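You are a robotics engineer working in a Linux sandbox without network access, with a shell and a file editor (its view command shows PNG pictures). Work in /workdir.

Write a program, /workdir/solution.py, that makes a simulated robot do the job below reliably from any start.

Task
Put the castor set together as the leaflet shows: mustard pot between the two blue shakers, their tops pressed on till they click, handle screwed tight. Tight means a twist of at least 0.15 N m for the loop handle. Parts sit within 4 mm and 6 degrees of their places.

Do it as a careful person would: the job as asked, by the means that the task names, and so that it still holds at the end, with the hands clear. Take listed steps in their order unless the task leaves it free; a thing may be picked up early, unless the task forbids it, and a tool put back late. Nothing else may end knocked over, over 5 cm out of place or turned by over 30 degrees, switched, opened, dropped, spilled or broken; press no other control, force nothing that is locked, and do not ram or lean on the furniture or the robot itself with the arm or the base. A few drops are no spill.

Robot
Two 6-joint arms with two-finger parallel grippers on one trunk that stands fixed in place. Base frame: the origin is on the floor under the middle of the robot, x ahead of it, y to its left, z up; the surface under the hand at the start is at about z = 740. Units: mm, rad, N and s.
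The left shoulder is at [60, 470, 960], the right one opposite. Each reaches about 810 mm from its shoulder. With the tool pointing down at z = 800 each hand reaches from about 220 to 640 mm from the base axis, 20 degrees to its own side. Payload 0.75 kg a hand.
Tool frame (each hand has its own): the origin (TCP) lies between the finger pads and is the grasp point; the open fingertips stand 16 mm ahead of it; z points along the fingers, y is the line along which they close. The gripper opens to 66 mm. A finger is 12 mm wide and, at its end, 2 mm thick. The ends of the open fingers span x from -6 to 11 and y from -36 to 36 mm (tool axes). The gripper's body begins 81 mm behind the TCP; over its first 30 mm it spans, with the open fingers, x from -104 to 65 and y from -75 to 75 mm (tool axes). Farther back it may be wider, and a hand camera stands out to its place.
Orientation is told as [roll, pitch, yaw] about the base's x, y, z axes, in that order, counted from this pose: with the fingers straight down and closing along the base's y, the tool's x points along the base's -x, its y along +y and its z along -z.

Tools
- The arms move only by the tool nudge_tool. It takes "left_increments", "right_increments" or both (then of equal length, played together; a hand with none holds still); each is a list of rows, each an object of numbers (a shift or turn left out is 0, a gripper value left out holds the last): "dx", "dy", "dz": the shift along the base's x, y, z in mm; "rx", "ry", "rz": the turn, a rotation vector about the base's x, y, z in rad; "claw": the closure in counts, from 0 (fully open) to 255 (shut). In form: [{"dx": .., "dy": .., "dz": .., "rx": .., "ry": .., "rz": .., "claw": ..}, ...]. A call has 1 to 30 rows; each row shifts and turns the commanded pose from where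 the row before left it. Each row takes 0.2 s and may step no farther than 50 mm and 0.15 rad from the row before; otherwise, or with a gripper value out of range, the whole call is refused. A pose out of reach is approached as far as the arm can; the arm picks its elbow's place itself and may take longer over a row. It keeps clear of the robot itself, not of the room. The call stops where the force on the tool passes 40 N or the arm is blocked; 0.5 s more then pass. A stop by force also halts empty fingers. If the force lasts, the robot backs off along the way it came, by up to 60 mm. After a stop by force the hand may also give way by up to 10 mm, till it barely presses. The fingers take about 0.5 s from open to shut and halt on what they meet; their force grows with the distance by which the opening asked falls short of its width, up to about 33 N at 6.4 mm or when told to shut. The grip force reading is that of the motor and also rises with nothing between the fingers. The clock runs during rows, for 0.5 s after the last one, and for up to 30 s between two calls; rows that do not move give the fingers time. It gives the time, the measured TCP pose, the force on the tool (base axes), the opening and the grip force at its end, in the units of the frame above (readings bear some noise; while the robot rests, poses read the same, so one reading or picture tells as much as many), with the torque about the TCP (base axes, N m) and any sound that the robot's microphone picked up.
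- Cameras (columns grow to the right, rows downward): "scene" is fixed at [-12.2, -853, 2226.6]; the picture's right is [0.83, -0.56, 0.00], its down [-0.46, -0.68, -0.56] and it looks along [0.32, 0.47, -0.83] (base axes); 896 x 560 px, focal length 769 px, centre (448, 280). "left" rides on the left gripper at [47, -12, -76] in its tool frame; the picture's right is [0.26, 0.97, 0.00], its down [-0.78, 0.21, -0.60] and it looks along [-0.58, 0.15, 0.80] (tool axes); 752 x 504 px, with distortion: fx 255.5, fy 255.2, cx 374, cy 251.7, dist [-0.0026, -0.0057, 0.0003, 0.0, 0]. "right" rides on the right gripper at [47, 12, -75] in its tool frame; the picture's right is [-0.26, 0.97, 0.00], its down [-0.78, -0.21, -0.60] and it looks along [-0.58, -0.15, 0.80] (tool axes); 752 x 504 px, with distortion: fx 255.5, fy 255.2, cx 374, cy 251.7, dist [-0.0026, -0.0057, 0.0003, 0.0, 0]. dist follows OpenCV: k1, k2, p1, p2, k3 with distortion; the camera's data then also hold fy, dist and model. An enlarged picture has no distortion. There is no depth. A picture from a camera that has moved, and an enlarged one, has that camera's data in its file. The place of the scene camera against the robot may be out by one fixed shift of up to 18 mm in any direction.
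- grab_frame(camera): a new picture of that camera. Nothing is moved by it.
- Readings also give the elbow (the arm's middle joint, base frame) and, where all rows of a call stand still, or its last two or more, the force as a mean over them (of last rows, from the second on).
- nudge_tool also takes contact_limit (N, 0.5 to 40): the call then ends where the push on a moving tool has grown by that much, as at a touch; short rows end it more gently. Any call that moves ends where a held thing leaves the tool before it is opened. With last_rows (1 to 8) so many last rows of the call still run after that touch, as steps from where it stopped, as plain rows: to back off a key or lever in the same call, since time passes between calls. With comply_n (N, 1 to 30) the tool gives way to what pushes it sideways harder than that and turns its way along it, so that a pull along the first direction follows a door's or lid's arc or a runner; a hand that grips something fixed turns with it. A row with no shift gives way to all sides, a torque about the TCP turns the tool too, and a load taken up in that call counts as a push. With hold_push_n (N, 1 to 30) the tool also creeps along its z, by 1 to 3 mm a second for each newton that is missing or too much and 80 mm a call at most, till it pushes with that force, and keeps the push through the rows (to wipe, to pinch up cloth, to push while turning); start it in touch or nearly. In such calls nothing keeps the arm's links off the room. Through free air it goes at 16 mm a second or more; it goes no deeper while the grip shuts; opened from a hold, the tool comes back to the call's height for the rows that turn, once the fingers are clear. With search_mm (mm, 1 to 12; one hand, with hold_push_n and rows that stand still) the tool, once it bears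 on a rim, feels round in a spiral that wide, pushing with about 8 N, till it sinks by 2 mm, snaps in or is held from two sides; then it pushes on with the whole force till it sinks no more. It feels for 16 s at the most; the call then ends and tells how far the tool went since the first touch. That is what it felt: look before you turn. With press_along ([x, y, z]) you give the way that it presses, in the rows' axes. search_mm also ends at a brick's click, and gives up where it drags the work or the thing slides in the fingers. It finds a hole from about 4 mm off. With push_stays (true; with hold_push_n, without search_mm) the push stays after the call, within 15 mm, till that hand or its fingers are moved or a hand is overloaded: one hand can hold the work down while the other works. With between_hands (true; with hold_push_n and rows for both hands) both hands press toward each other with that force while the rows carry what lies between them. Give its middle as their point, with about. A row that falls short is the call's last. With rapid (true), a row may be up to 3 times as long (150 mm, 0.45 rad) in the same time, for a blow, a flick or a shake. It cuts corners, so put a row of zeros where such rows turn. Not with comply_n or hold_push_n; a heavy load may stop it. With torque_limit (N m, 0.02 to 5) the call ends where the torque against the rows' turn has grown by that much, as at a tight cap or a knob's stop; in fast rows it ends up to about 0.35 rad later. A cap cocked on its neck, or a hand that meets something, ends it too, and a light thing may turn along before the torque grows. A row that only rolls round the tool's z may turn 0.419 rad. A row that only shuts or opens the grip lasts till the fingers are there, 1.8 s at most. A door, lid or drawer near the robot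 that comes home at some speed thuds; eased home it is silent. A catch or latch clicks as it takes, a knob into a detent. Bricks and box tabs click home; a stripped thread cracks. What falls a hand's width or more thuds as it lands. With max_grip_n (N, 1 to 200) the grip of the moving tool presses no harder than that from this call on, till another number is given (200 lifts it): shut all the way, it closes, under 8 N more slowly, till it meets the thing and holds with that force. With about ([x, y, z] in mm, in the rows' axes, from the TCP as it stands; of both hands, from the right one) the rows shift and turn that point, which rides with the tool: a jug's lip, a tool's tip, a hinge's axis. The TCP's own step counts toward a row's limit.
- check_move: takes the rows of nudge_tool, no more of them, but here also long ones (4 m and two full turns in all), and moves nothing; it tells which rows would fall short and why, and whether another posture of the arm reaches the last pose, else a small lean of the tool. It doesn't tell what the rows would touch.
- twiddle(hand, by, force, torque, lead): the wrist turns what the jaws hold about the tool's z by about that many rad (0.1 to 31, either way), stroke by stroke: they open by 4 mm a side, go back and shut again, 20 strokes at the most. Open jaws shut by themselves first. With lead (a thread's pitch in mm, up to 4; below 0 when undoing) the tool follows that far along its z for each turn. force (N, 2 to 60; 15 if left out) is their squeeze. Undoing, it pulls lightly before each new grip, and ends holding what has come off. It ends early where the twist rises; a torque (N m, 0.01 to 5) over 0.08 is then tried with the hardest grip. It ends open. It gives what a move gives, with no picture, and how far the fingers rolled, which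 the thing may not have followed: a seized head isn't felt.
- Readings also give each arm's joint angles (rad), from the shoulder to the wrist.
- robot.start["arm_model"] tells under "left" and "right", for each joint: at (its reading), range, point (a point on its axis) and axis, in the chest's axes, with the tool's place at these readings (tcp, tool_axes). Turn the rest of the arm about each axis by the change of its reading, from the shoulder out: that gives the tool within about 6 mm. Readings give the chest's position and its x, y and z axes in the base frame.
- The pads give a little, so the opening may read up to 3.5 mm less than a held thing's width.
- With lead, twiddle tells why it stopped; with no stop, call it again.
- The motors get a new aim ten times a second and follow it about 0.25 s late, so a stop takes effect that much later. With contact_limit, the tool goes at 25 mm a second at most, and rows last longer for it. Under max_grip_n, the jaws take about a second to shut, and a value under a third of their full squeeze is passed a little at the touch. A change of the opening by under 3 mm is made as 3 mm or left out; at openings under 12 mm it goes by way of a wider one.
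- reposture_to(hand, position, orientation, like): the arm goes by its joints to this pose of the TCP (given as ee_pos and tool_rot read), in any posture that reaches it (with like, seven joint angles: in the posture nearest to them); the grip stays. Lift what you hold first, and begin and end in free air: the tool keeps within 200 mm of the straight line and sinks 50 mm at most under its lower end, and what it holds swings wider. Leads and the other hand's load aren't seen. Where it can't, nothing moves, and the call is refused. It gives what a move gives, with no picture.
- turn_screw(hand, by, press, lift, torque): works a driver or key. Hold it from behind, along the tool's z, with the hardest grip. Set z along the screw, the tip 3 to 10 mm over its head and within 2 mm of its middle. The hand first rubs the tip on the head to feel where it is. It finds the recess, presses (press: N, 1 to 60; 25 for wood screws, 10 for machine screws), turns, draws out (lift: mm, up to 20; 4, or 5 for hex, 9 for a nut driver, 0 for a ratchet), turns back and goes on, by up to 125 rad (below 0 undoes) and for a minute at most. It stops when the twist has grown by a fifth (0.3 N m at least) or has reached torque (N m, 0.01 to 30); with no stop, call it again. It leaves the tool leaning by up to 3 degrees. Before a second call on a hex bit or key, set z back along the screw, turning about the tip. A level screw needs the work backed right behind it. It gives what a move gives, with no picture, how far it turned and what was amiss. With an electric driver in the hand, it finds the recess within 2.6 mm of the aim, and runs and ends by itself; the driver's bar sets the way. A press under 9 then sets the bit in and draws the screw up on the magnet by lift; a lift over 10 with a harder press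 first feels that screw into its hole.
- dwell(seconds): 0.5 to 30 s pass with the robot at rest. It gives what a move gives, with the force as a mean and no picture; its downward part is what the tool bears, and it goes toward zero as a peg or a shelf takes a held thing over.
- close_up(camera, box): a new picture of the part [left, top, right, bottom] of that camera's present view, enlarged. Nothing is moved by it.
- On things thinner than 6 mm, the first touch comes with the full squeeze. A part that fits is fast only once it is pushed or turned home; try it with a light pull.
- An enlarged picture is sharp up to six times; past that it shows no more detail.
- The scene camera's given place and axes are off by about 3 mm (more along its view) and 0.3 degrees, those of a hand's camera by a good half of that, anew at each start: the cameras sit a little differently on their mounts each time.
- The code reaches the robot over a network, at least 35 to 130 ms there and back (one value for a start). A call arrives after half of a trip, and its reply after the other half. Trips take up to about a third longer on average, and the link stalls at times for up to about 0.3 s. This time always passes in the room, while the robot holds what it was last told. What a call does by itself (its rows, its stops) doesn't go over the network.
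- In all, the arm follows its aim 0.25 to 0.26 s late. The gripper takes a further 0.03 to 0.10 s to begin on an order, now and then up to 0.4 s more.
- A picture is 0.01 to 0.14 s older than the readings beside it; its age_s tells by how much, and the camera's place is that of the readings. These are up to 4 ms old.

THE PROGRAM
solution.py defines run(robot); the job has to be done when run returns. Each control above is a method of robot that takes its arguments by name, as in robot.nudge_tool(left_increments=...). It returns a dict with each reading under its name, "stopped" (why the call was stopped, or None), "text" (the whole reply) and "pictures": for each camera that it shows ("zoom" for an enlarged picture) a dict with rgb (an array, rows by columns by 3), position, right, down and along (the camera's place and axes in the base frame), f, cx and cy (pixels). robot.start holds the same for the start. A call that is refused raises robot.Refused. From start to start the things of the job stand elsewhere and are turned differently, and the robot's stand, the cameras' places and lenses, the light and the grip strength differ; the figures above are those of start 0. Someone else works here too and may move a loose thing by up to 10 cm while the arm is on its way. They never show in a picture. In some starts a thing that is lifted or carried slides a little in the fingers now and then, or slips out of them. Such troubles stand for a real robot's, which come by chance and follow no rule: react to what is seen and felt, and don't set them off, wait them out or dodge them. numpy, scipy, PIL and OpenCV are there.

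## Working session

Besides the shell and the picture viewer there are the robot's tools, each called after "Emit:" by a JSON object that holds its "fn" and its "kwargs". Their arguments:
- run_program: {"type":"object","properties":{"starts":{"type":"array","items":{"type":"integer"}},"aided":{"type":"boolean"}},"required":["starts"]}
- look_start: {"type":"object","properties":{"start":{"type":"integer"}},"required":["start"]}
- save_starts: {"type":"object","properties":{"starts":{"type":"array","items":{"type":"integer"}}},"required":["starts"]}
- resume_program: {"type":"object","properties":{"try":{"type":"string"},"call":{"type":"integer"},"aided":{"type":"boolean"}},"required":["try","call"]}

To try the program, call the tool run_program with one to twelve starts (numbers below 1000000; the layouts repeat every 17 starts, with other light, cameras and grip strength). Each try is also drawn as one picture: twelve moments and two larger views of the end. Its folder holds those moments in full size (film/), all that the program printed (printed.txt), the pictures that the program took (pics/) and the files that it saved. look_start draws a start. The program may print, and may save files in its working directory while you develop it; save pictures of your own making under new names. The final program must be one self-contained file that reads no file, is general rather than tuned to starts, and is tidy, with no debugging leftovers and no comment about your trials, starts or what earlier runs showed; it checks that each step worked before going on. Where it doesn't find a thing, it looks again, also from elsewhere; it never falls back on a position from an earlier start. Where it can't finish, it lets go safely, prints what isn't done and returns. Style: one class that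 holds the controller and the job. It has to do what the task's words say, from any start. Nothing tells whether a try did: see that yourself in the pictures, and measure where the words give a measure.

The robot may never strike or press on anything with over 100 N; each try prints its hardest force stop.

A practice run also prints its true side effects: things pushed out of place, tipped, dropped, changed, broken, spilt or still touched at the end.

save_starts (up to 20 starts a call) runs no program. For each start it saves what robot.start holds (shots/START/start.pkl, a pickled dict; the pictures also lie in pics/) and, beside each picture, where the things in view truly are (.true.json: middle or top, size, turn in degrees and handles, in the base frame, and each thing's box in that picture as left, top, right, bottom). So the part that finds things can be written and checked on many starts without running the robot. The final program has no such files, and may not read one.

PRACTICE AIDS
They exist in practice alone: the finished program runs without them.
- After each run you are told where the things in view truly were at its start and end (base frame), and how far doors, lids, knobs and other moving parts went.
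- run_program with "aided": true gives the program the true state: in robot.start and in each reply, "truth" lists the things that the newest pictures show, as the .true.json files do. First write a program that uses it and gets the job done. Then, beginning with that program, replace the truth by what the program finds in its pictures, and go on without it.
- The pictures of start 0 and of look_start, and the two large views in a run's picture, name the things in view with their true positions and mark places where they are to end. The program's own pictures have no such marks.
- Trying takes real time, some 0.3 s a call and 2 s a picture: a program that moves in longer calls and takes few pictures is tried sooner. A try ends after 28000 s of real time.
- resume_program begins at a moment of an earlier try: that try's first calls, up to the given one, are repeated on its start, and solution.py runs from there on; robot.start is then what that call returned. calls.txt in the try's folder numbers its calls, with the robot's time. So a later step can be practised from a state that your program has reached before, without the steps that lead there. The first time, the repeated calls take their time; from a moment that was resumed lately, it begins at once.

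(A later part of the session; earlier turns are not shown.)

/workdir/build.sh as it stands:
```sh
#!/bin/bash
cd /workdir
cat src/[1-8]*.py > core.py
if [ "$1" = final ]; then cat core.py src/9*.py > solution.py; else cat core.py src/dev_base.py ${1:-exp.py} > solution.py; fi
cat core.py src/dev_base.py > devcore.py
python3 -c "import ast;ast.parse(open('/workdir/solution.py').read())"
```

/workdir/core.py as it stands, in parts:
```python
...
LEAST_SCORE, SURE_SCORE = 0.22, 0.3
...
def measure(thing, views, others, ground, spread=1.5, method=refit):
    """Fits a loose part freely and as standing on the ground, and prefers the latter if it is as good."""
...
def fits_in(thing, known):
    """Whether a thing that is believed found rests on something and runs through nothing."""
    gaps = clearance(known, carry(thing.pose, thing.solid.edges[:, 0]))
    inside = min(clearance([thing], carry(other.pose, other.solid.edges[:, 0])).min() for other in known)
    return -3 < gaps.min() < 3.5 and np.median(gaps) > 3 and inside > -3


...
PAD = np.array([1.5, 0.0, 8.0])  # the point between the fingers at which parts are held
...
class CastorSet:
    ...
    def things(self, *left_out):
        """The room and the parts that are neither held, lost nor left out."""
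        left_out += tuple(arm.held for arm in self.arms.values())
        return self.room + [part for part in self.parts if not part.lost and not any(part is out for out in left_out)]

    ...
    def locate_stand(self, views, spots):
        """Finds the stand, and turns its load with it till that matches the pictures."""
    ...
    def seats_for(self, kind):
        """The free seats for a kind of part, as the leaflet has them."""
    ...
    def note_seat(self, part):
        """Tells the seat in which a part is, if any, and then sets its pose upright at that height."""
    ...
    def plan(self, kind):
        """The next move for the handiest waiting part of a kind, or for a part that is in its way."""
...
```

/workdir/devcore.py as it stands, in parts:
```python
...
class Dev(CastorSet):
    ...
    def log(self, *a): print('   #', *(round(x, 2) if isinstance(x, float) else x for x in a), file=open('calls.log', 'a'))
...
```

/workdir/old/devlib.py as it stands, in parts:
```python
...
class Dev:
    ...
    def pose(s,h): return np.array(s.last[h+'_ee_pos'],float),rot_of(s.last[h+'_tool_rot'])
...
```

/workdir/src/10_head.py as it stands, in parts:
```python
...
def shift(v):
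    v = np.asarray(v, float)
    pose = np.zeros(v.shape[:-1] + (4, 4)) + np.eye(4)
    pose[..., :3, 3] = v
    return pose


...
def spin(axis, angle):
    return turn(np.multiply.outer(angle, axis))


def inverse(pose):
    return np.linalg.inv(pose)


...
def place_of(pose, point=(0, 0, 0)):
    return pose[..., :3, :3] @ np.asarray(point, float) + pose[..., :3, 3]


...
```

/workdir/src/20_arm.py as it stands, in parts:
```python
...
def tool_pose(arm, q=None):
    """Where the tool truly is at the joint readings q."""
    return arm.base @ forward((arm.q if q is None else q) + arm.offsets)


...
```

```bash
cd /workdir && cat > ed.py <<'EOF'
def sub(p,a,b,n=1):
    import glob
    p=glob.glob(f'/workdir/src/{p}*')[0]
    s=open(p).read(); assert s.count(a)>=1,(p,a); open(p,'w').write(s.replace(a,b) if n==0 else s.replace(a,b,n))
EOF
python3 - <<'EOF'
from ed import sub
sub('70','''        arm.plan, plan.start = plan, tool_pose(arm)
        if not max(plan.width - 7, 2.5) < arm.opening < plan.width + 5:
            part.lost = True
            raise RuntimeError(f"the fingers did not get the {part.kind}")
        grip = inverse(tool_pose(arm)) @ part.pose
        arm.grip = shift(-place_of(grip, place_of(plan.grasp, PAD))[1] * Y) @ grip
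''','''        arm.plan, plan.start = plan, tool_pose(arm)
        grip = inverse(plan.start) @ part.pose
        arm.grip = shift(-place_of(grip, place_of(plan.grasp, PAD))[1] * Y) @ grip
        if not max(plan.width - 7, 2.5) < arm.opening < plan.width + 5:
            raise RuntimeError(f"the fingers did not get the {part.kind}")
''')
sub('65','''            poses = [part.pose] + [seat.host.pose @ seat.pose for seat in self.seats_for(part.kind)]
            options = [measure(Record(solid=part.solid, pose=pose), views, self.things(), self.ground) for pose in poses]
            best = max(options, key=lambda option: option.score)
            self.log("where it was", part.kind, *[option.score for option in options])
            if best.score > SURE_SCORE and fits_in(best, self.things()):
                part.pose, part.lost = best.pose, False
                self.note_seat(part)
''','''            poses = [part.pose] + [seat.host.pose @ seat.pose @ spin(Z, angle) for seat in self.seats_for(part.kind)
                                   for angle in np.arange(0, np.pi, 0.45 if part.solid.turns[2] else np.pi)]
            options = [measure(Record(solid=part.solid, pose=pose), views, self.things(), self.ground) for pose in poses]
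            best = max(options, key=lambda option: option.score * (1.1 if option is options[0] else 1))
            self.log("where it was", part.kind, *[option.score for option in options]) if options[0].score or part.pose[2, 3] else None
            if best.score > SURE_SCORE:
                part.pose = best.pose
                part.lost = not (self.note_seat(part) or fits_in(part, self.things()))
''')
sub('65','''    def locate_stand(self, views, spots):''','''    def locate_stand(self, views, spots):''')
sub('65','''        if self.stand.lost:
            self.locate_stand(views, spots)
        for part in [part for part in self.parts if part.lost]:''','''        if self.stand.lost:
            self.locate_stand(views, spots)
        for part in [part for part in self.parts[1:] if part.lost]:''')
EOF
cat > lg <<'EOF'
#!/bin/bash
# lg RUN : main comments of calls.log; lg RUN A B : all lines from call A to call B; lg RUN s : summary
for f in $(ls /workdir/runs/$1*/calls.log); do
if [ -z "$2" ]; then grep -E "#|stop|lick|thud|crack" $f | grep -vE "#   view|settled|unchecked|# found|CHECKP" | cut -c4-${W:-200}
elif [ "$2" = s ]; then echo "== $f $(grep -E '^[0-9]+ nudge' $f | tail -1 | cut -d' ' -f1,4) $(grep CHECKP $f | tail -1| cut -d' ' -f8-)"; awk '/^[0-9]/{n=$1} /TROUBLE|RIM|doubt|thud|crack|stopped/{print n, $0}' $f | cut -c1-${W:-170} | head -${H:-14}; tail -1 $(dirname $f)/printed.txt
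else awk -v a=$2 -v b=$3 '/^[0-9]/{n=$1} n>=a&&n<=b' $f | grep -v " pic " | cut -c1-${W:-260}; fi
done
EOF
./build.sh
```

```text
(no output)
```

Emit:
{"fn": "run_program", "kwargs": {"starts": [15,8], "aided": true}}

```text
start 15: the program ran to its end; ended at 1381 s after 902 calls; force stops 0; side effects: none; picture: runs/033_start15/film.png
truly, at the start (base frame, mm): castor stand middle [516.0, -177.0, 787.0], turned -7.0 degrees; ring frame middle [512.0, 56.0, 761.0], turned -4.0 degrees; red cruet middle [449.0, -432.0, 795.0], turned 14.0 degrees; glass stopper middle [644.0, -306.0, 769.0], turned -73.0 degrees; red cruet middle [672.0, -163.0, 795.0], turned -83.0 degrees; glass stopper middle [474.0, -659.0, 749.0], turned -22.0 degrees; blue shaker middle [548.0, -305.0, 786.0], turned -91.0 degrees; blue shaker middle [547.0, -375.0, 786.0], turned -91.0 degrees; yellow mustard pot middle [631.0, -461.0, 778.0], turned -108.0 degrees; mustard lid middle [404.0, -323.0, 760.0], turned 133.0 degrees; shaker top middle [478.0, -303.0, 760.0], turned -91.0 degrees; shaker top middle [477.0, -373.0, 760.0], turned -91.0 degrees; loop handle middle [565.0, 266.0, 755.0], turned 133.0 degrees; purple felt board middle [551.0, -160.0, 752.0], turned -91.0 degrees
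truly, at the end (base frame, mm): castor stand middle [517.0, -176.0, 787.0], turned -7.0 degrees; ring frame middle [511.0, -179.0, 803.0], turned -59.0 degrees; red cruet middle [466.0, -205.0, 809.0], turned 165.0 degrees; glass stopper middle [467.0, -205.0, 863.0], turned 41.0 degrees; red cruet middle [529.0, -231.0, 809.0], turned -74.0 degrees; blue shaker middle [572.0, -181.0, 800.0], turned -78.0 degrees; blue shaker middle [472.0, -138.0, 800.0], turned 49.0 degrees; mustard lid middle [538.0, -125.0, 830.0], turned -19.0 degrees; shaker top middle [472.0, -138.0, 839.0], turned -76.0 degrees; loop handle middle [517.0, -176.0, 871.0], turned -25.0 degrees
Trouble: the top does not click
The castor set is put together.

start 8: the program ran to its end; ended at 3328 s after 2423 calls; force stops 0; side effects: none; picture: runs/033_start8/film.png
truly, at the start (base frame, mm): castor stand middle [403.0, -22.0, 787.0], turned 107.0 degrees; ring frame middle [486.0, 217.0, 761.0], turned -141.0 degrees; red cruet middle [655.0, 168.0, 795.0], turned -121.0 degrees; glass stopper middle [481.0, -284.0, 769.0], turned -59.0 degrees; red cruet middle [650.0, 1.0, 795.0], turned 102.0 degrees; glass stopper middle [591.0, -397.0, 769.0], turned 84.0 degrees; blue shaker middle [535.0, -156.0, 786.0], turned -89.0 degrees; blue shaker middle [537.0, -226.0, 786.0], turned -89.0 degrees; yellow mustard pot middle [600.0, -289.0, 778.0], turned -149.0 degrees; mustard lid middle [549.0, -16.0, 765.0], turned -19.0 degrees; shaker top middle [465.0, -158.0, 760.0], turned -89.0 degrees; shaker top middle [467.0, -228.0, 760.0], turned -89.0 degrees; loop handle middle [536.0, 403.0, 755.0], turned 136.0 degrees; purple felt board middle [532.0, -11.0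, 752.0], turned -89.0 degrees
truly, at the end (base frame, mm): castor stand middle [457.0, 23.0, 787.0], turned 90.0 degrees; ring frame middle [457.0, 29.0, 803.0], turned 171.0 degrees; red cruet middle [465.0, 80.0, 809.0], turned -95.0 degrees; glass stopper middle [406.0, 50.0, 863.0], turned 96.0 degrees; red cruet middle [406.0, 50.0, 809.0], turned 134.0 degrees; glass stopper middle [464.0, 79.0, 863.0], turned 170.0 degrees; blue shaker middle [415.0, -17.0, 800.0], turned -153.0 degrees; blue shaker middle [513.0, 33.0, 800.0], turned 4.0 degrees; yellow mustard pot middle [481.0, -28.0, 792.0], turned -111.0 degrees; mustard lid middle [481.0, -28.0, 830.0], turned -38.0 degrees; shaker top middle [415.0, -17.0, 839.0], turned -138.0 degrees; shaker top middle [513.0, 33.0, 839.0], turned -7.0 degrees; loop handle middle [457.0, 23.0, 871.0], turned -118.0 degrees
Trouble: the right arm was stopped: stopped in row 7 (right hand): the held thing left the tool; the commanded pose is now the measured one
Trouble: the shaker is nowhere to be seen
Trouble: the shaker is nowhere to be seen
Trouble: the shaker is nowhere to be seen
Trouble: the shaker is nowhere to be seen
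Trouble: the shaker is nowhere to be seen
Trouble: the shaker is nowhere to be seen
Trouble: the shaker is nowhere to be seen
Trouble: the shaker is nowhere to be seen
Trouble: the shaker is nowhere to be seen
Trouble: the shaker is nowhere to be seen
Trouble: the shaker is nowhere to be seen
Not done: the frame is not in its seat; the cruet is not in its seat; the cruet is not in its seat; the shaker is not in its seat; the shaker is not in its seat; the pot is not in its seat; the stopper is not in its seat; the stopper is not in its seat; the top is not in its seat; the top is not in its seat; the lid is not in its seat
```

```bash
cd /workdir; ./lg 033 s
```

```text
== /workdir/runs/033_start15/calls.log 902 1380.9 cpu 113
459    # TROUBLE the top does not click
877    # doubt stopper right 0.2 174 [5.1 3.4 0. ] [877]
The castor set is put together.
== /workdir/runs/033_start8/calls.log 2423 3328.4 cpu 115
265 265 nudge right=14 407.5 [448.2 -50.7 914.9] F [-3.2, -2.5, -1.4] T [0.03, -0.07, -0.01] w 0.0 16.5 stopped in row 7 (right hand): the held thing left the tool; the c
265    # TROUBLE the right arm was stopped: stopped in row 7 (right hand): the held thing left the tool; the commanded pose is now the measured one
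273    # doubt stand scene 0.42 1679 [-0.8  5.  -0.4] [273]
672    # doubt stand scene 0.4 1399 [-0.4  5.1 -0.3] [672]
912    # doubt stand scene 0.19 1390 [-0.3 -7.1  0.4] [912]
912    # doubt frame scene 0.08 1305 [ 0.1  0.7 -0. ] [912]
912    # doubt cruet scene 0.1 261 [ 1.   3.6 -0.2] [912]
912    # doubt cruet scene 0.11 256 [ 1.6  2.1 -0.1] [912]
912    # doubt shaker scene 0.05 285 [ 2.5  3.9 -0.2] [912]
912    # doubt stopper scene 0.15 211 [ 2.8  2.3 -0.1] [912]
912    # doubt stopper scene 0.19 212 [3.  0.5 0.1] [912]
912    # doubt top scene 0.5 231 [ 1.   8.9 -0.9] [912]
912    # doubt top scene 0.19 236 [ 5.3  2.8 -0. ] [912]
912    # doubt lid scene 0.5 145 [-0.4 -6.7  0.4] [912]
Not done: the frame is not in its seat; the cruet is not in its seat; the cruet is not in its seat; the shaker is not in its seat; the shaker is not in its seat; the pot is not in its seat; the stopper is not in its seat; the stopper is not in its seat; the top is not in its seat; the top is not in its seat; the lid is not in its seat
```

```bash
cd /workdir && ls && wc -l src/* && cat build.sh && nproc && free -g
```

```text
__pycache__
build.sh
core.py
det.py
devcore.py
dry.py
ed.py
exp.py
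lg
mont.py
o1.txt
o2.txt
old
pics
resume.txt
runs
shots
solution.py
src
st
start0
t.py
t1.py
tab.py
tab2.py
v
viz.py
why.py
   102 src/10_head.py
   113 src/20_arm.py
    95 src/30_calib.py
   109 src/35_solids.py
   121 src/40_parts.py
   151 src/45_fit.py
   216 src/50_search.py
   142 src/55_plan.py
   159 src/60_motion.py
   230 src/65_look.py
   175 src/70_handle.py
   188 src/80_job.py
     3 src/90_run.py
    51 src/dev_base.py
  1855 total
#!/bin/bash
cd /workdir
cat src/[1-8]*.py > core.py
if [ "$1" = final ]; then cat core.py src/9*.py > solution.py; else cat core.py src/dev_base.py ${1:-exp.py} > solution.py; fi
cat core.py src/dev_base.py > devcore.py
python3 -c "import ast;ast.parse(open('/workdir/solution.py').read())"
2
               total        used        free      shared  buff/cache   available
Mem:               3           0           3           0           0           3
Swap:              0           0           0
```

```bash
cd /workdir && cat src/10_head* src/60_motion*
```

```text
"""Puts the castor set together in the order of its leaflet.

The program first calibrates both arms and all cameras from pictures of the room. It finds each
part by fitting its known shape to the edges in several pictures, plans a grasp that also suits the
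part's seat, measures the part again between the fingers, sets it in by touch and looks whether it
sits right. Units: mm, rad, N.
"""
from contextlib import suppress
from copy import copy
from itertools import combinations, product
from types import SimpleNamespace as Record

import cv2
import numpy as np
from scipy.ndimage import map_coordinates
from scipy.spatial import ConvexHull
from scipy.spatial.transform import Rotation

cv2.setNumThreads(1)
X, Y, Z = np.eye(3)


# ---------------------------------------------------------------- poses (4 x 4 matrices)

def dot(a, b):
    return np.einsum("...i,...i->...", a, b)


def length(v):
    return np.sqrt(dot(v, v))


def unit(v):
    return v / np.maximum(length(v), 1e-9)[..., None]


def shift(v):
    v = np.asarray(v, float)
    pose = np.zeros(v.shape[:-1] + (4, 4)) + np.eye(4)
    pose[..., :3, 3] = v
    return pose


def turn(rotvec, about=(0, 0, 0)):
    rotvec = np.asarray(rotvec, float)
    pose = shift(np.zeros(rotvec.shape))
    matrices = Rotation.from_rotvec(rotvec.reshape(-1, 3)).as_matrix()
    pose[..., :3, :3] = matrices.reshape(rotvec.shape + (3,))
    pose[..., :3, 3] = about - pose[..., :3, :3] @ np.asarray(about, float)
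    return pose


def spin(axis, angle):
    return turn(np.multiply.outer(angle, axis))


def inverse(pose):
    return np.linalg.inv(pose)


def carry(pose, points):
    """Points moved by a pose, or by each of several poses."""
    if pose.ndim == 2 and points.size:
        return cv2.transform(points.reshape(1, -1, 3), pose[:3]).reshape(points.shape)
    return points @ np.swapaxes(pose[..., :3, :3], -1, -2) + pose[..., None, :3, 3]


def place_of(pose, point=(0, 0, 0)):
    return pose[..., :3, :3] @ np.asarray(point, float) + pose[..., :3, 3]


def rotvec_of(pose):
    return Rotation.from_matrix(pose[:3, :3]).as_rotvec()


def step_between(a, b):
    """Shift and rotation vector, in base axes, that lead from pose a to pose b."""
    return np.r_[place_of(b) - place_of(a), rotvec_of(b @ inverse(a))]


def stepped(pose, step):
    return shift(step[:3]) @ turn(step[3:], place_of(pose)) @ pose


def arc(a, b):
    """The shortest rotation vector that takes direction a to direction b."""
    axis = np.cross(a, b)
    return unit(axis) * np.arctan2(np.linalg.norm(axis), np.dot(a, b))


def tilt_of(pose):
    return np.arccos(np.clip(pose[..., 2, 2], -1, 1))


def heading(v):
    return np.arctan2(v[..., 1], v[..., 0])


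def wrap(angle):
    return (angle + np.pi) % (2 * np.pi) - np.pi



MOST_TROUBLES = 12


class CastorSet:
    """The controller of the two arms, and the job. A step that fails raises RuntimeError."""

    def __init__(self, robot):
        self.robot, self.reply = robot, robot.start
        self.arms = {hand: new_arm(hand, robot.start) for hand in ("left", "right")}
        pictures = robot.start["pictures"]
        given = camera_pose(pictures["scene"])
        self.scene = Record(given=given, pose=given, errors=np.zeros(6))
        self.lenses = {name: dict(f=data["f"], centre=np.array([data["cx"], data["cy"]]) - 0.5,
                                  size=np.array(data["rgb"].shape[1::-1]), clear=None)
                       for name, data in pictures.items()}
        self.parts = [new_part(kind) for kind in LEAFLET_ORDER]
        self.stand, self.handle = self.parts[0], self.parts[-1]
        self.room, self.ground, self.slides, self.turned, self.tight = [], None, 0, 0.0, False
        self.chance = np.random.default_rng(0)

    def other(self, arm):
        return next(other for other in self.arms.values() if other is not arm)

    def things(self, *left_out):
        """The room and the parts that are neither held, lost nor left out."""
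        left_out += tuple(arm.held for arm in self.arms.values())
        return self.room + [part for part in self.parts if not part.lost and not any(part is out for out in left_out)]

    # ------------------------------------------------------------ moving

    def call(self, name, **arguments):
        """Calls a control and takes over its readings."""
        reply = getattr(self.robot, name)(**arguments)
        for hand, arm in self.arms.items():
            if hand + "_ee_pos" in reply:
                arm.q = backward(shift(-arm.shoulder) @ read_pose(reply, hand))
                arm.opening = reply[hand + "_width"]
                self.reply = reply
            if arm.held:
                arm.held.pose = tool_pose(arm) @ arm.grip
                arm.held.clicked |= any(line.startswith("heard") and ("snap" in line or "click" in line)
                                        for line in reply.get("text", "").splitlines())
        return reply

    def command(self, arm, aims, **options):
        """Sends rows that take the joints' aim through some values."""
        steps = []
        for aim in aims + 2 * aims[-1:]:
            step = step_between(forward(arm.aim), forward(aim))
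            count = int(max(length(step[:3]) / 49, length(step[3:]) / 0.148)) + 1
            steps += [step / count] * count
            arm.aim = aim
        rows = [dict(zip(("dx", "dy", "dz", "rx", "ry", "rz"), step.tolist())) for step in steps]
        arm.parked = False
        for first in range(0, len(rows), 30):
            reply = self.call("nudge_tool", **{arm.hand + "_increments": rows[first:first + 30]}, **options)
            if reply["stopped"]:
                arm.slack = np.zeros(6)
                arm.aim = aim_for(arm.q, arm.slack)
                raise RuntimeError(f"the {arm.hand} arm was stopped: {reply['stopped']}")

    def drive(self, arm, path, touching=False):
        """Runs through joint readings, leading each joint by what friction holds it back."""
        aims, here, driven = [arm.aim], arm.q, np.zeros(6, bool)
        for q in path:
            moving = np.abs(q - here) > 0.001
            arm.slack = np.where(moving, np.sign(q - here), arm.slack)
            here, driven = np.where(moving, q, here), driven | moving
            aims.append(np.where(moving, aim_for(here, arm.slack), aims[-1]))
        self.command(arm, aims[1:])
        if not touching:
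            arm.aim = np.where(driven, aim_for(arm.q, arm.slack), arm.aim)

    def swing(self, arm, corners, pace=1.3):
        """Goes through free air by straight moves of the joints."""
        path = []
        for start, goal in zip([arm.q] + corners, corners):
            poses = tool_pose(arm, np.linspace(start, goal, 9))
            way = sum(length(step_between(a, b).reshape(2, 3)) for a, b in zip(poses, poses[1:]))
            path += [start + share * (goal - start) for share in eased(int(max(way / [32, 0.1]) / pace) + 2)]
        self.drive(arm, path)

    def travel(self, arm, pose):
        """Goes to a pose round all that is known, parking the other arm if that is in the way."""
        other, goal = self.other(arm), joints_for(arm, pose)
        if joint_margin(arm, pose) < 0:
            raise RuntimeError(f"a pose is out of the {arm.hand} arm's reach")
        near = clearance(obstacles_of(other), carry(pose, hand_points(arm.opening))).min() < 25
        corners = None if near else find_way(arm, goal, self.things() + obstacles_of(other))
        if corners is None and not (other.parked or other.held):
            self.park(other)
            corners = find_way(arm, goal, self.things() + obstacles_of(other))
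        if corners is None:
            raise RuntimeError(f"there is no clear way for the {arm.hand} arm")
        self.swing(arm, corners, 0.9 if arm.held else 1.3)

    def park(self, arm):
        if not arm.parked:
            goal = joints_for(arm, radial_pose(arm, arm.shoulder + [240, 40 * arm.side, 60], 0.2, -0.8 * arm.side))
            corners = find_way(arm, goal, self.things() + obstacles_of(self.other(arm)))
            self.swing(arm, corners or [arm.q - [0, 0.35, 0, 0, 0, 0], goal])
            arm.parked = True

    def slide(self, arm, pose, stride=10.0, touching=False):
        """Goes to a pose along a straight line."""
        start = tool_pose(arm)
        step = step_between(start, pose)
        count = int(max(length(step[:3]) / stride, length(step[3:]) / 0.06)) + 1
        path = [arm.q]
        for share in eased(count):
            q = joints_for(arm, stepped(start, share * step))
            if np.abs(q - path[-1]).max() > 0.35 or (q - JOINT_LOW < -0.06).any() or (q - JOINT_HIGH > 0.02).any():
                break
            path.append(q)
        self.drive(arm, path, touching)

    def settle(self, arm, pose, point=PAD, tolerance=0.6, tries=7):
        """Brings a point of the tool exactly to its place, using as few joints as will do."""
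        def miss(q):
            now = tool_pose(arm, q)
            offset = place_of(pose, point) - place_of(now, point)
            return np.r_[offset * [1, 1, 0.35], rotvec_of(pose @ inverse(now)) * [35, 35, 15]]

        for attempt in range(tries):
            error = miss(arm.q)
            if length(error) < tolerance:
                break
            slopes = np.column_stack([(error - miss(arm.q + 0.001 * e)) / 0.001 for e in np.eye(6)])
            options = []
            for used in np.array(list(product([0, 1], repeat=6))[1:]):
                change = np.linalg.lstsq(slopes * used, error, rcond=0.01)[0]
                scatter = slopes * used * (0.0007 + 0.1 * DEAD_BAND)
                options.append((((error - slopes @ change) ** 2).sum() + (scatter ** 2).sum(), change))
            change = min(options, key=lambda option: option[0])[1]
            change = np.where(np.abs(change) > 0.0003, change + np.sign(change) * 0.0007, 0)
            slack = np.where(change, np.sign(change), arm.slack)
            self.command(arm, [arm.aim + (1.0 if attempt < 2 else 0.8) * (change + (slack - arm.slack) * DEAD_BAND)])
            arm.slack = slack
        if length(miss(arm.q)) > 2 * tolerance + 0.5:
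            self.push(arm, tool_pose(arm), 0, point)
        arm.aim = aim_for(arm.q, arm.slack)
        self.log("settled", attempt, length(miss(arm.q)), place_of(tool_pose(arm), point) - place_of(pose, point))

    def push(self, arm, pose, force, point):
        """Aims the joints so that a point of the tool, at a pose, presses straight down with a force."""
        down = -jacobian(arm, point)[2]
        arm.slack = np.sign(down) * (np.abs(down) > 40) * (force > 0)
        aim = aim_for(joints_for(arm, pose), arm.slack) + force * down / STIFFNESS
        count = int(np.abs(aim - arm.aim).max() / 0.008) + 1
        if count > 60:
            raise RuntimeError(f"the {arm.hand} arm cannot press here")
        self.command(arm, list(np.linspace(arm.aim, aim, count + 1)[1:]))

    def set_jaws(self, arm, opening, force=200):
        """Opens the fingers to a width, or with none shuts them with a force."""
        claw = int(np.clip(round(255 * (1 - opening / FULL_OPENING)), 0, 255))
        self.call("nudge_tool", **{arm.hand + "_increments": [{"claw": claw}, {"dz": 0.0}]}, max_grip_n=force)
```

```bash
cd /workdir && cat src/65_look.py
```

```text
    # ------------------------------------------------------------ taking pictures

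    def picture(self, camera, box=None):
        """A picture of a camera, or of a part of its view, with the camera's true pose."""
        box = [0, 0, *self.lenses[camera]["size"]] if box is None else box
        data = self.call("close_up", camera=camera, box=[int(v) for v in box])["pictures"]["zoom"]
        view = Record(camera=camera, rgb=np.ascontiguousarray(data["rgb"]), f=data["f"], features=None,
                      centre=np.array([data["cx"], data["cy"]]) - 0.5, pose=self.scene.pose, clear=None)
        if camera in self.arms:
            arm = self.arms[camera]
            view.q = backward(shift(-arm.shoulder) @ camera_pose(data) @ inverse(arm.given_mount))
            view.pose = tool_pose(arm, view.q) @ arm.mount
        view.size, view.blockers = np.array(view.rgb.shape[1::-1]), self.lens(camera).blockers
        view.clear = clear_pixels(view)
        return prepare_edges(view)

    def lens(self, camera):
        """A camera's whole view as it is now, with the pieces of the robot that can be in its way."""
        own = self.arms.get(camera)
        pose = tool_pose(own) @ own.mount if own else self.scene.pose
        blockers = planes_of([piece for arm in self.arms.values() if arm is not own for piece in arm_pieces(arm)], 2, pose)
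        if own:
            blockers += planes_of(finger_pieces(own.opening), 0.8, own.mount)
        return Record(pose=pose, blockers=blockers, **self.lenses[camera])

    def tiles(self, camera, spots, grain):
        """Enlarged pictures, of about grain mm a pixel, of those spots that a camera sees now."""
        lens, views = self.lens(camera), []
        pixels, depth = project(lens, spots[in_sight(lens, spots)])
        while len(pixels):
            windows = np.clip(np.outer(lens.f * grain / depth, lens.size), lens.size / 6, lens.size)
            inside = (np.abs(pixels - pixels[:, None]) < 0.43 * windows[:, None]).all(-1)
            best = np.argmax(inside @ (1 / inside.sum(0)))
            if views and inside[best].sum() < 5:
                break
            middle = (pixels[inside[best]].min(0) + pixels[inside[best]].max(0)) / 2
            corner = np.clip(middle - windows[best] / 2, 0, lens.size - windows[best])
            views.append(self.picture(camera, [*corner, *(corner + windows[best])]))
            pixels, depth = pixels[~inside[best]], depth[~inside[best]]
        return views

    def open_to(self, eye, spots, ignored):
        """Which spots no known thing hides from an eye."""
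        sight = spots[:, None] + unit(eye - spots)[:, None] * np.arange(4, 160, 6.0)[:, None]
        return clearance(self.things(*ignored), sight, 0).min(1) > -0.5

    def glance(self, spots, ignored=(), cameras=("left", "right", "scene")):
        """One picture of some spots from each camera that sees a good part of them as it stands."""
        views = []
        for camera in cameras:
            lens = self.lens(camera)
            seen = in_sight(lens, spots) & self.open_to(place_of(lens.pose), spots, ignored)
            pixels, depth = project(lens, spots[seen])
            if seen.mean() > 0.25 and depth.mean() / lens.f / 6 < 0.6:
                share = np.clip(max((np.ptp(pixels, axis=0) + 16 * lens.f / depth.min()) / lens.size),
                                max(0.17 * lens.f / depth.mean(), 1 / 6), 1)
                corner = np.clip((pixels.min(0) + pixels.max(0) - share * lens.size) / 2, 0, (1 - share) * lens.size)
                views.append(self.picture(camera, [*corner, *(corner + share * lens.size)]))
        return views

    def viewpoints(self, arm, spots, grain, ignored, count):
        """Free poses of a hand, each with the directions from which its camera sees some spots."""
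        other, chance = self.other(arm), self.chance
        targets = spots[chance.integers(len(spots), size=2000)] + chance.normal(size=(2000, 3)) * [30, 30, 0]
        aims = turn(chance.normal(size=(2000, 3)) * [0.45, 0.45, 0]) @ spin(Z, chance.uniform(-3, 3, 2000)) @ TOOL_DOWN
        backs = chance.uniform([-180, -60, -900 * grain], [-30, 60, -330 * grain], (2000, 3))
        poses = shift(targets) @ aims @ shift(backs * [-1, 1, 1])
        poses = poses[(joint_margin(arm, poses) > 0.1) & (poses[:, 2, 3] > (930 if any(part.lost for part in self.parts) else 870))][:2 * count]
        obstacles = self.things() + (obstacles_of(other) if other.held else [])
        poses = poses[clearance(obstacles, carry(poses, hand_points(arm.opening)[::3]), 36).min(1) > 35][:count]
        fingers = planes_of(finger_pieces(arm.opening), 2, arm.mount)
        beyond, options = planes_of(arm_pieces(other) if other.held else [], 2, np.eye(4)), []
        for pose in poses:
            lens = Record(pose=pose @ arm.mount, **self.lenses[arm.hand])
            lens.blockers, eye = fingers + [planes @ lens.pose for planes in beyond], place_of(lens.pose)
            seen = in_sight(lens, spots) & (length(spots - eye) < 1250 * grain)
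            seen[seen] = self.open_to(eye, spots[seen], ignored)
            options.append((arm, pose, unit(eye - spots) * seen[:, None]))
        return options

    def look_around(self, spots, wanted, views, ignored=(), grain=0.45, tiled=True):
        """Adds pictures of the free hands to some views till spots have been seen from several sides."""
        views, options = list(views), None
        while True:
            covered = {}
            for view in views:
                eye = tuple(place_of(view.pose).round())
                covered[eye] = covered.get(eye, False) | in_sight(view, spots)
            sights = [unit(eye - spots) * (seen & self.open_to(eye, spots, ignored))[:, None]
                      for eye, seen in covered.items()]
            need = np.clip(wanted - sum(dot(sight, sight) for sight in sights) + np.zeros(len(spots)), 0, 2)
            if need.mean() < 0.05:
                return views
            if options is None:
                options = [option for arm in self.arms.values() if not arm.held
                           for option in self.viewpoints(arm, spots, grain, ignored, 150 if tiled else 80)]
            gains = [0.0]
            for arm, pose, sight in options:
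                nearest = np.max([dot(sight, other) for other in sights] + [0 * need], 0)
                novelty = np.clip(np.arccos(nearest.clip(0, 1)) / (0.4 if tiled else 0.9), 0, 1)
                effort = np.abs(joints_for(arm, pose) - arm.q).max() + 2 * arm.parked
                gains.append(np.mean(need * length(sight) * novelty) / (1 + 0.1 * effort))
            if max(gains) < (0.05 if tiled else 0.2):
                return views
            arm, pose, sight = options.pop(np.argmax(gains) - 1)
            if find_way(arm, joints_for(arm, pose), self.things() + (obstacles_of(self.other(arm)) if self.other(arm).held else [])):
                self.travel(arm, pose)
                views += (self.tiles(arm.hand, spots[need * length(sight) > 0.01], grain) if tiled
                          else self.glance(spots, ignored, [arm.hand]))

    # ------------------------------------------------------------ finding things

    def calibration_views(self):
        """Shows each hand camera the room from nine postures."""
        for hand, arm in self.arms.items():
            self.park(arm)
            tool = read_pose(self.call("dwell", seconds=2), hand)
            arm.given_mount = inverse(tool) @ camera_pose(self.call("grab_frame", camera=hand)["pictures"][hand])
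            set_errors(arm, arm.errors)
        views = [self.picture("scene")]
        for arm in self.arms.values():
            for inward, radius, height, tilt, roll, lean in CALIBRATION_POSTURES:
                bearing = -arm.side * inward
                position = arm.shoulder + [radius * np.cos(bearing), radius * np.sin(bearing), height]
                self.swing(arm, [joints_for(arm, radial_pose(arm, position, tilt, arm.side * roll, arm.side * lean))])
                views.append(self.picture(arm.hand))
            self.park(arm)
        return views

    def find_room(self, views):
        """Finds the board and the leaflet."""
        for view in views:
            prepare_search(view, view.clear)
        self.room = [find_flat(BOARD, views, (430, -250, -1.85), (640, 250, -1.3), BOARD_TOP),
                     find_flat(LEAFLET, views, (600, -350, -0.4), (850, 350, 0.4), BOARD_TOP - 1),
                     Record(solid=FURNITURE, pose=np.eye(4))]

    def level(self, views):
        """Turns and lifts the calibration so that the board lies level at its height."""
        board, leaflet = (fit(thing, views, [], [3, 3, 3, 0.01, 0.004, 0.004], (2, 1.2, 0.8, 0.5))
                          for thing in self.room[:2])
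        level = shift([*place_of(board.pose)[:2], BOARD_TOP]) @ spin(Z, heading(board.pose[:3, 0])) @ inverse(board.pose)
        for item in [board, leaflet, self.scene] + views:
            item.pose = level @ item.pose
        for arm in self.arms.values():
            arm.base = level @ arm.base
        self.ground = ground_of(self.room)

    def spots_near_board(self, spacing, margin):
        x, y = np.mgrid[-420 - margin:421 + margin:spacing, -130 - margin:131 + margin:spacing]
        return carry(self.room[0].pose, np.dstack([x, y, 0.0 * x]).reshape(-1, 3))

    def survey(self):
        """Calibrates the robot and finds the room and the parts."""
        wide = self.calibration_views()
        for tolerance in (0.2, 0.012):
            calibrate(self.arms, self.scene, wide, tolerance)
        self.find_room(wide)
        spots = self.spots_near_board(40, 100)
        views = self.look_around(spots, 3.5, self.tiles("scene", spots, 0.5))
        calibrate(self.arms, self.scene, wide + views, 0.008)
        self.level(views)
        self.locate(views, self.spots_near_board(5, 145))

    def locate(self, views, spots):
        """Finds lost parts: where they were, in their seats, or around some spots."""
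        if self.stand.lost:
            self.locate_stand(views, spots)
        for part in [part for part in self.parts[1:] if part.lost]:
            part.seat = None
            poses = [part.pose] + [seat.host.pose @ seat.pose @ spin(Z, angle) for seat in self.seats_for(part.kind)
                                   for angle in np.arange(0, np.pi, 0.45 if part.solid.turns[2] else np.pi)]
            options = [measure(Record(solid=part.solid, pose=pose), views, self.things(), self.ground) for pose in poses]
            best = max(options, key=lambda option: option.score * (1.1 if option is options[0] else 1))
            self.log("where it was", part.kind, *[option.score for option in options]) if options[0].score or part.pose[2, 3] else None
            if best.score > SURE_SCORE:
                part.pose = best.pose
                part.lost = not (self.note_seat(part) or fits_in(part, self.things()))
        for found in find_parts([part.kind for part in self.parts if part.lost], views, self.things(), spots):
            part = next(part for part in self.parts if part.lost and part.kind == found.kind)
            part.pose, part.lost = found.pose, False
            self.log("found", part.kind, found.score, middle_of(part), np.degrees(tilt_of(part.pose)), self.true(part))

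    def locate_stand(self, views, spots):
        """Finds the stand, and turns its load with it till that matches the pictures."""
        load = [part for part in self.parts if part.seat] + [self.stand]
        for found in find_parts(["stand"], views, self.things(*load), spots):
            for view in views:
                prepare_search(view, view.clear)
            moves = found.pose @ spin(Z, np.radians(np.arange(0, 360, 3))) @ inverse(self.stand.pose)
            move = moves[np.argmax(sum(rate(part.solid, moves @ part.pose, views, 3.0) for part in load))]
            for part in load:
                part.pose = move @ part.pose
            self.stand.lost = False
            self.log("found stand", found.score, middle_of(found), self.true(found))

    def look_for_lost(self):
        """Searches round the places where parts were lost, and then farther and farther out."""
        x, y = np.mgrid[195:900:5, -760:761:5].reshape(2, -1)
        fine = np.c_[x, y, 0.0 * x + BOARD_TOP]
        for reach in (135, 270, 2000):
            lost = np.array([middle_of(part)[:2] for part in self.parts if part.lost])
            if not len(lost):
                return
            near = (length(fine[:, None, :2] - lost).min(1) < reach) & (np.abs(y - self.room[0].pose[1, 3]) < 600)
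            if near.any():
                spots = fine[near & (x % 40 == 0) & (y % 40 == 0)] + 8 * Z
                self.locate(self.look_around(spots, 3.5, self.tiles("scene", spots, 0.5)), fine[near])
        for part in self.parts:
            if part.lost:
                raise RuntimeError(f"the {part.kind} is nowhere to be seen")

    def review(self):
        """Checks the parts that the cameras see as they stand, and finds those that have moved."""
        unchecked = [part for part in self.parts if not part.lost]
        for camera in ("scene", "right", "left"):
            lens = self.lens(camera)
            eye = place_of(lens.pose)
            shown = [part for part in unchecked if length(middle_of(part) - eye) < 3 * lens.f
                     and np.mean(in_sight(lens, hull_of(part)) & self.open_to(eye, hull_of(part), [part])) > 0.55]
            views = self.tiles(camera, np.concatenate([hull_of(part)[::4] for part in shown]), 0.6) if shown else []
            for part in shown:
                seen = fit(copy(part), showing(views, part), self.things(part), 2 * np.r_[1, 1, 0.3, part.solid.turns / 2])
                if seen.evidence > 3 * part.solid.radius:
                    part.lost = seen.score < LEAST_SCORE or length(middle_of(seen) - middle_of(part)) > 4.5
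                    unchecked = [other for other in unchecked if other is not part]
                    if part.lost: self.log("doubt", part.kind, camera, seen.score, int(seen.evidence), middle_of(seen) - middle_of(part), [view.n for view in views])
        self.log("unchecked", *[part.kind for part in unchecked])
        self.look_for_lost()
```

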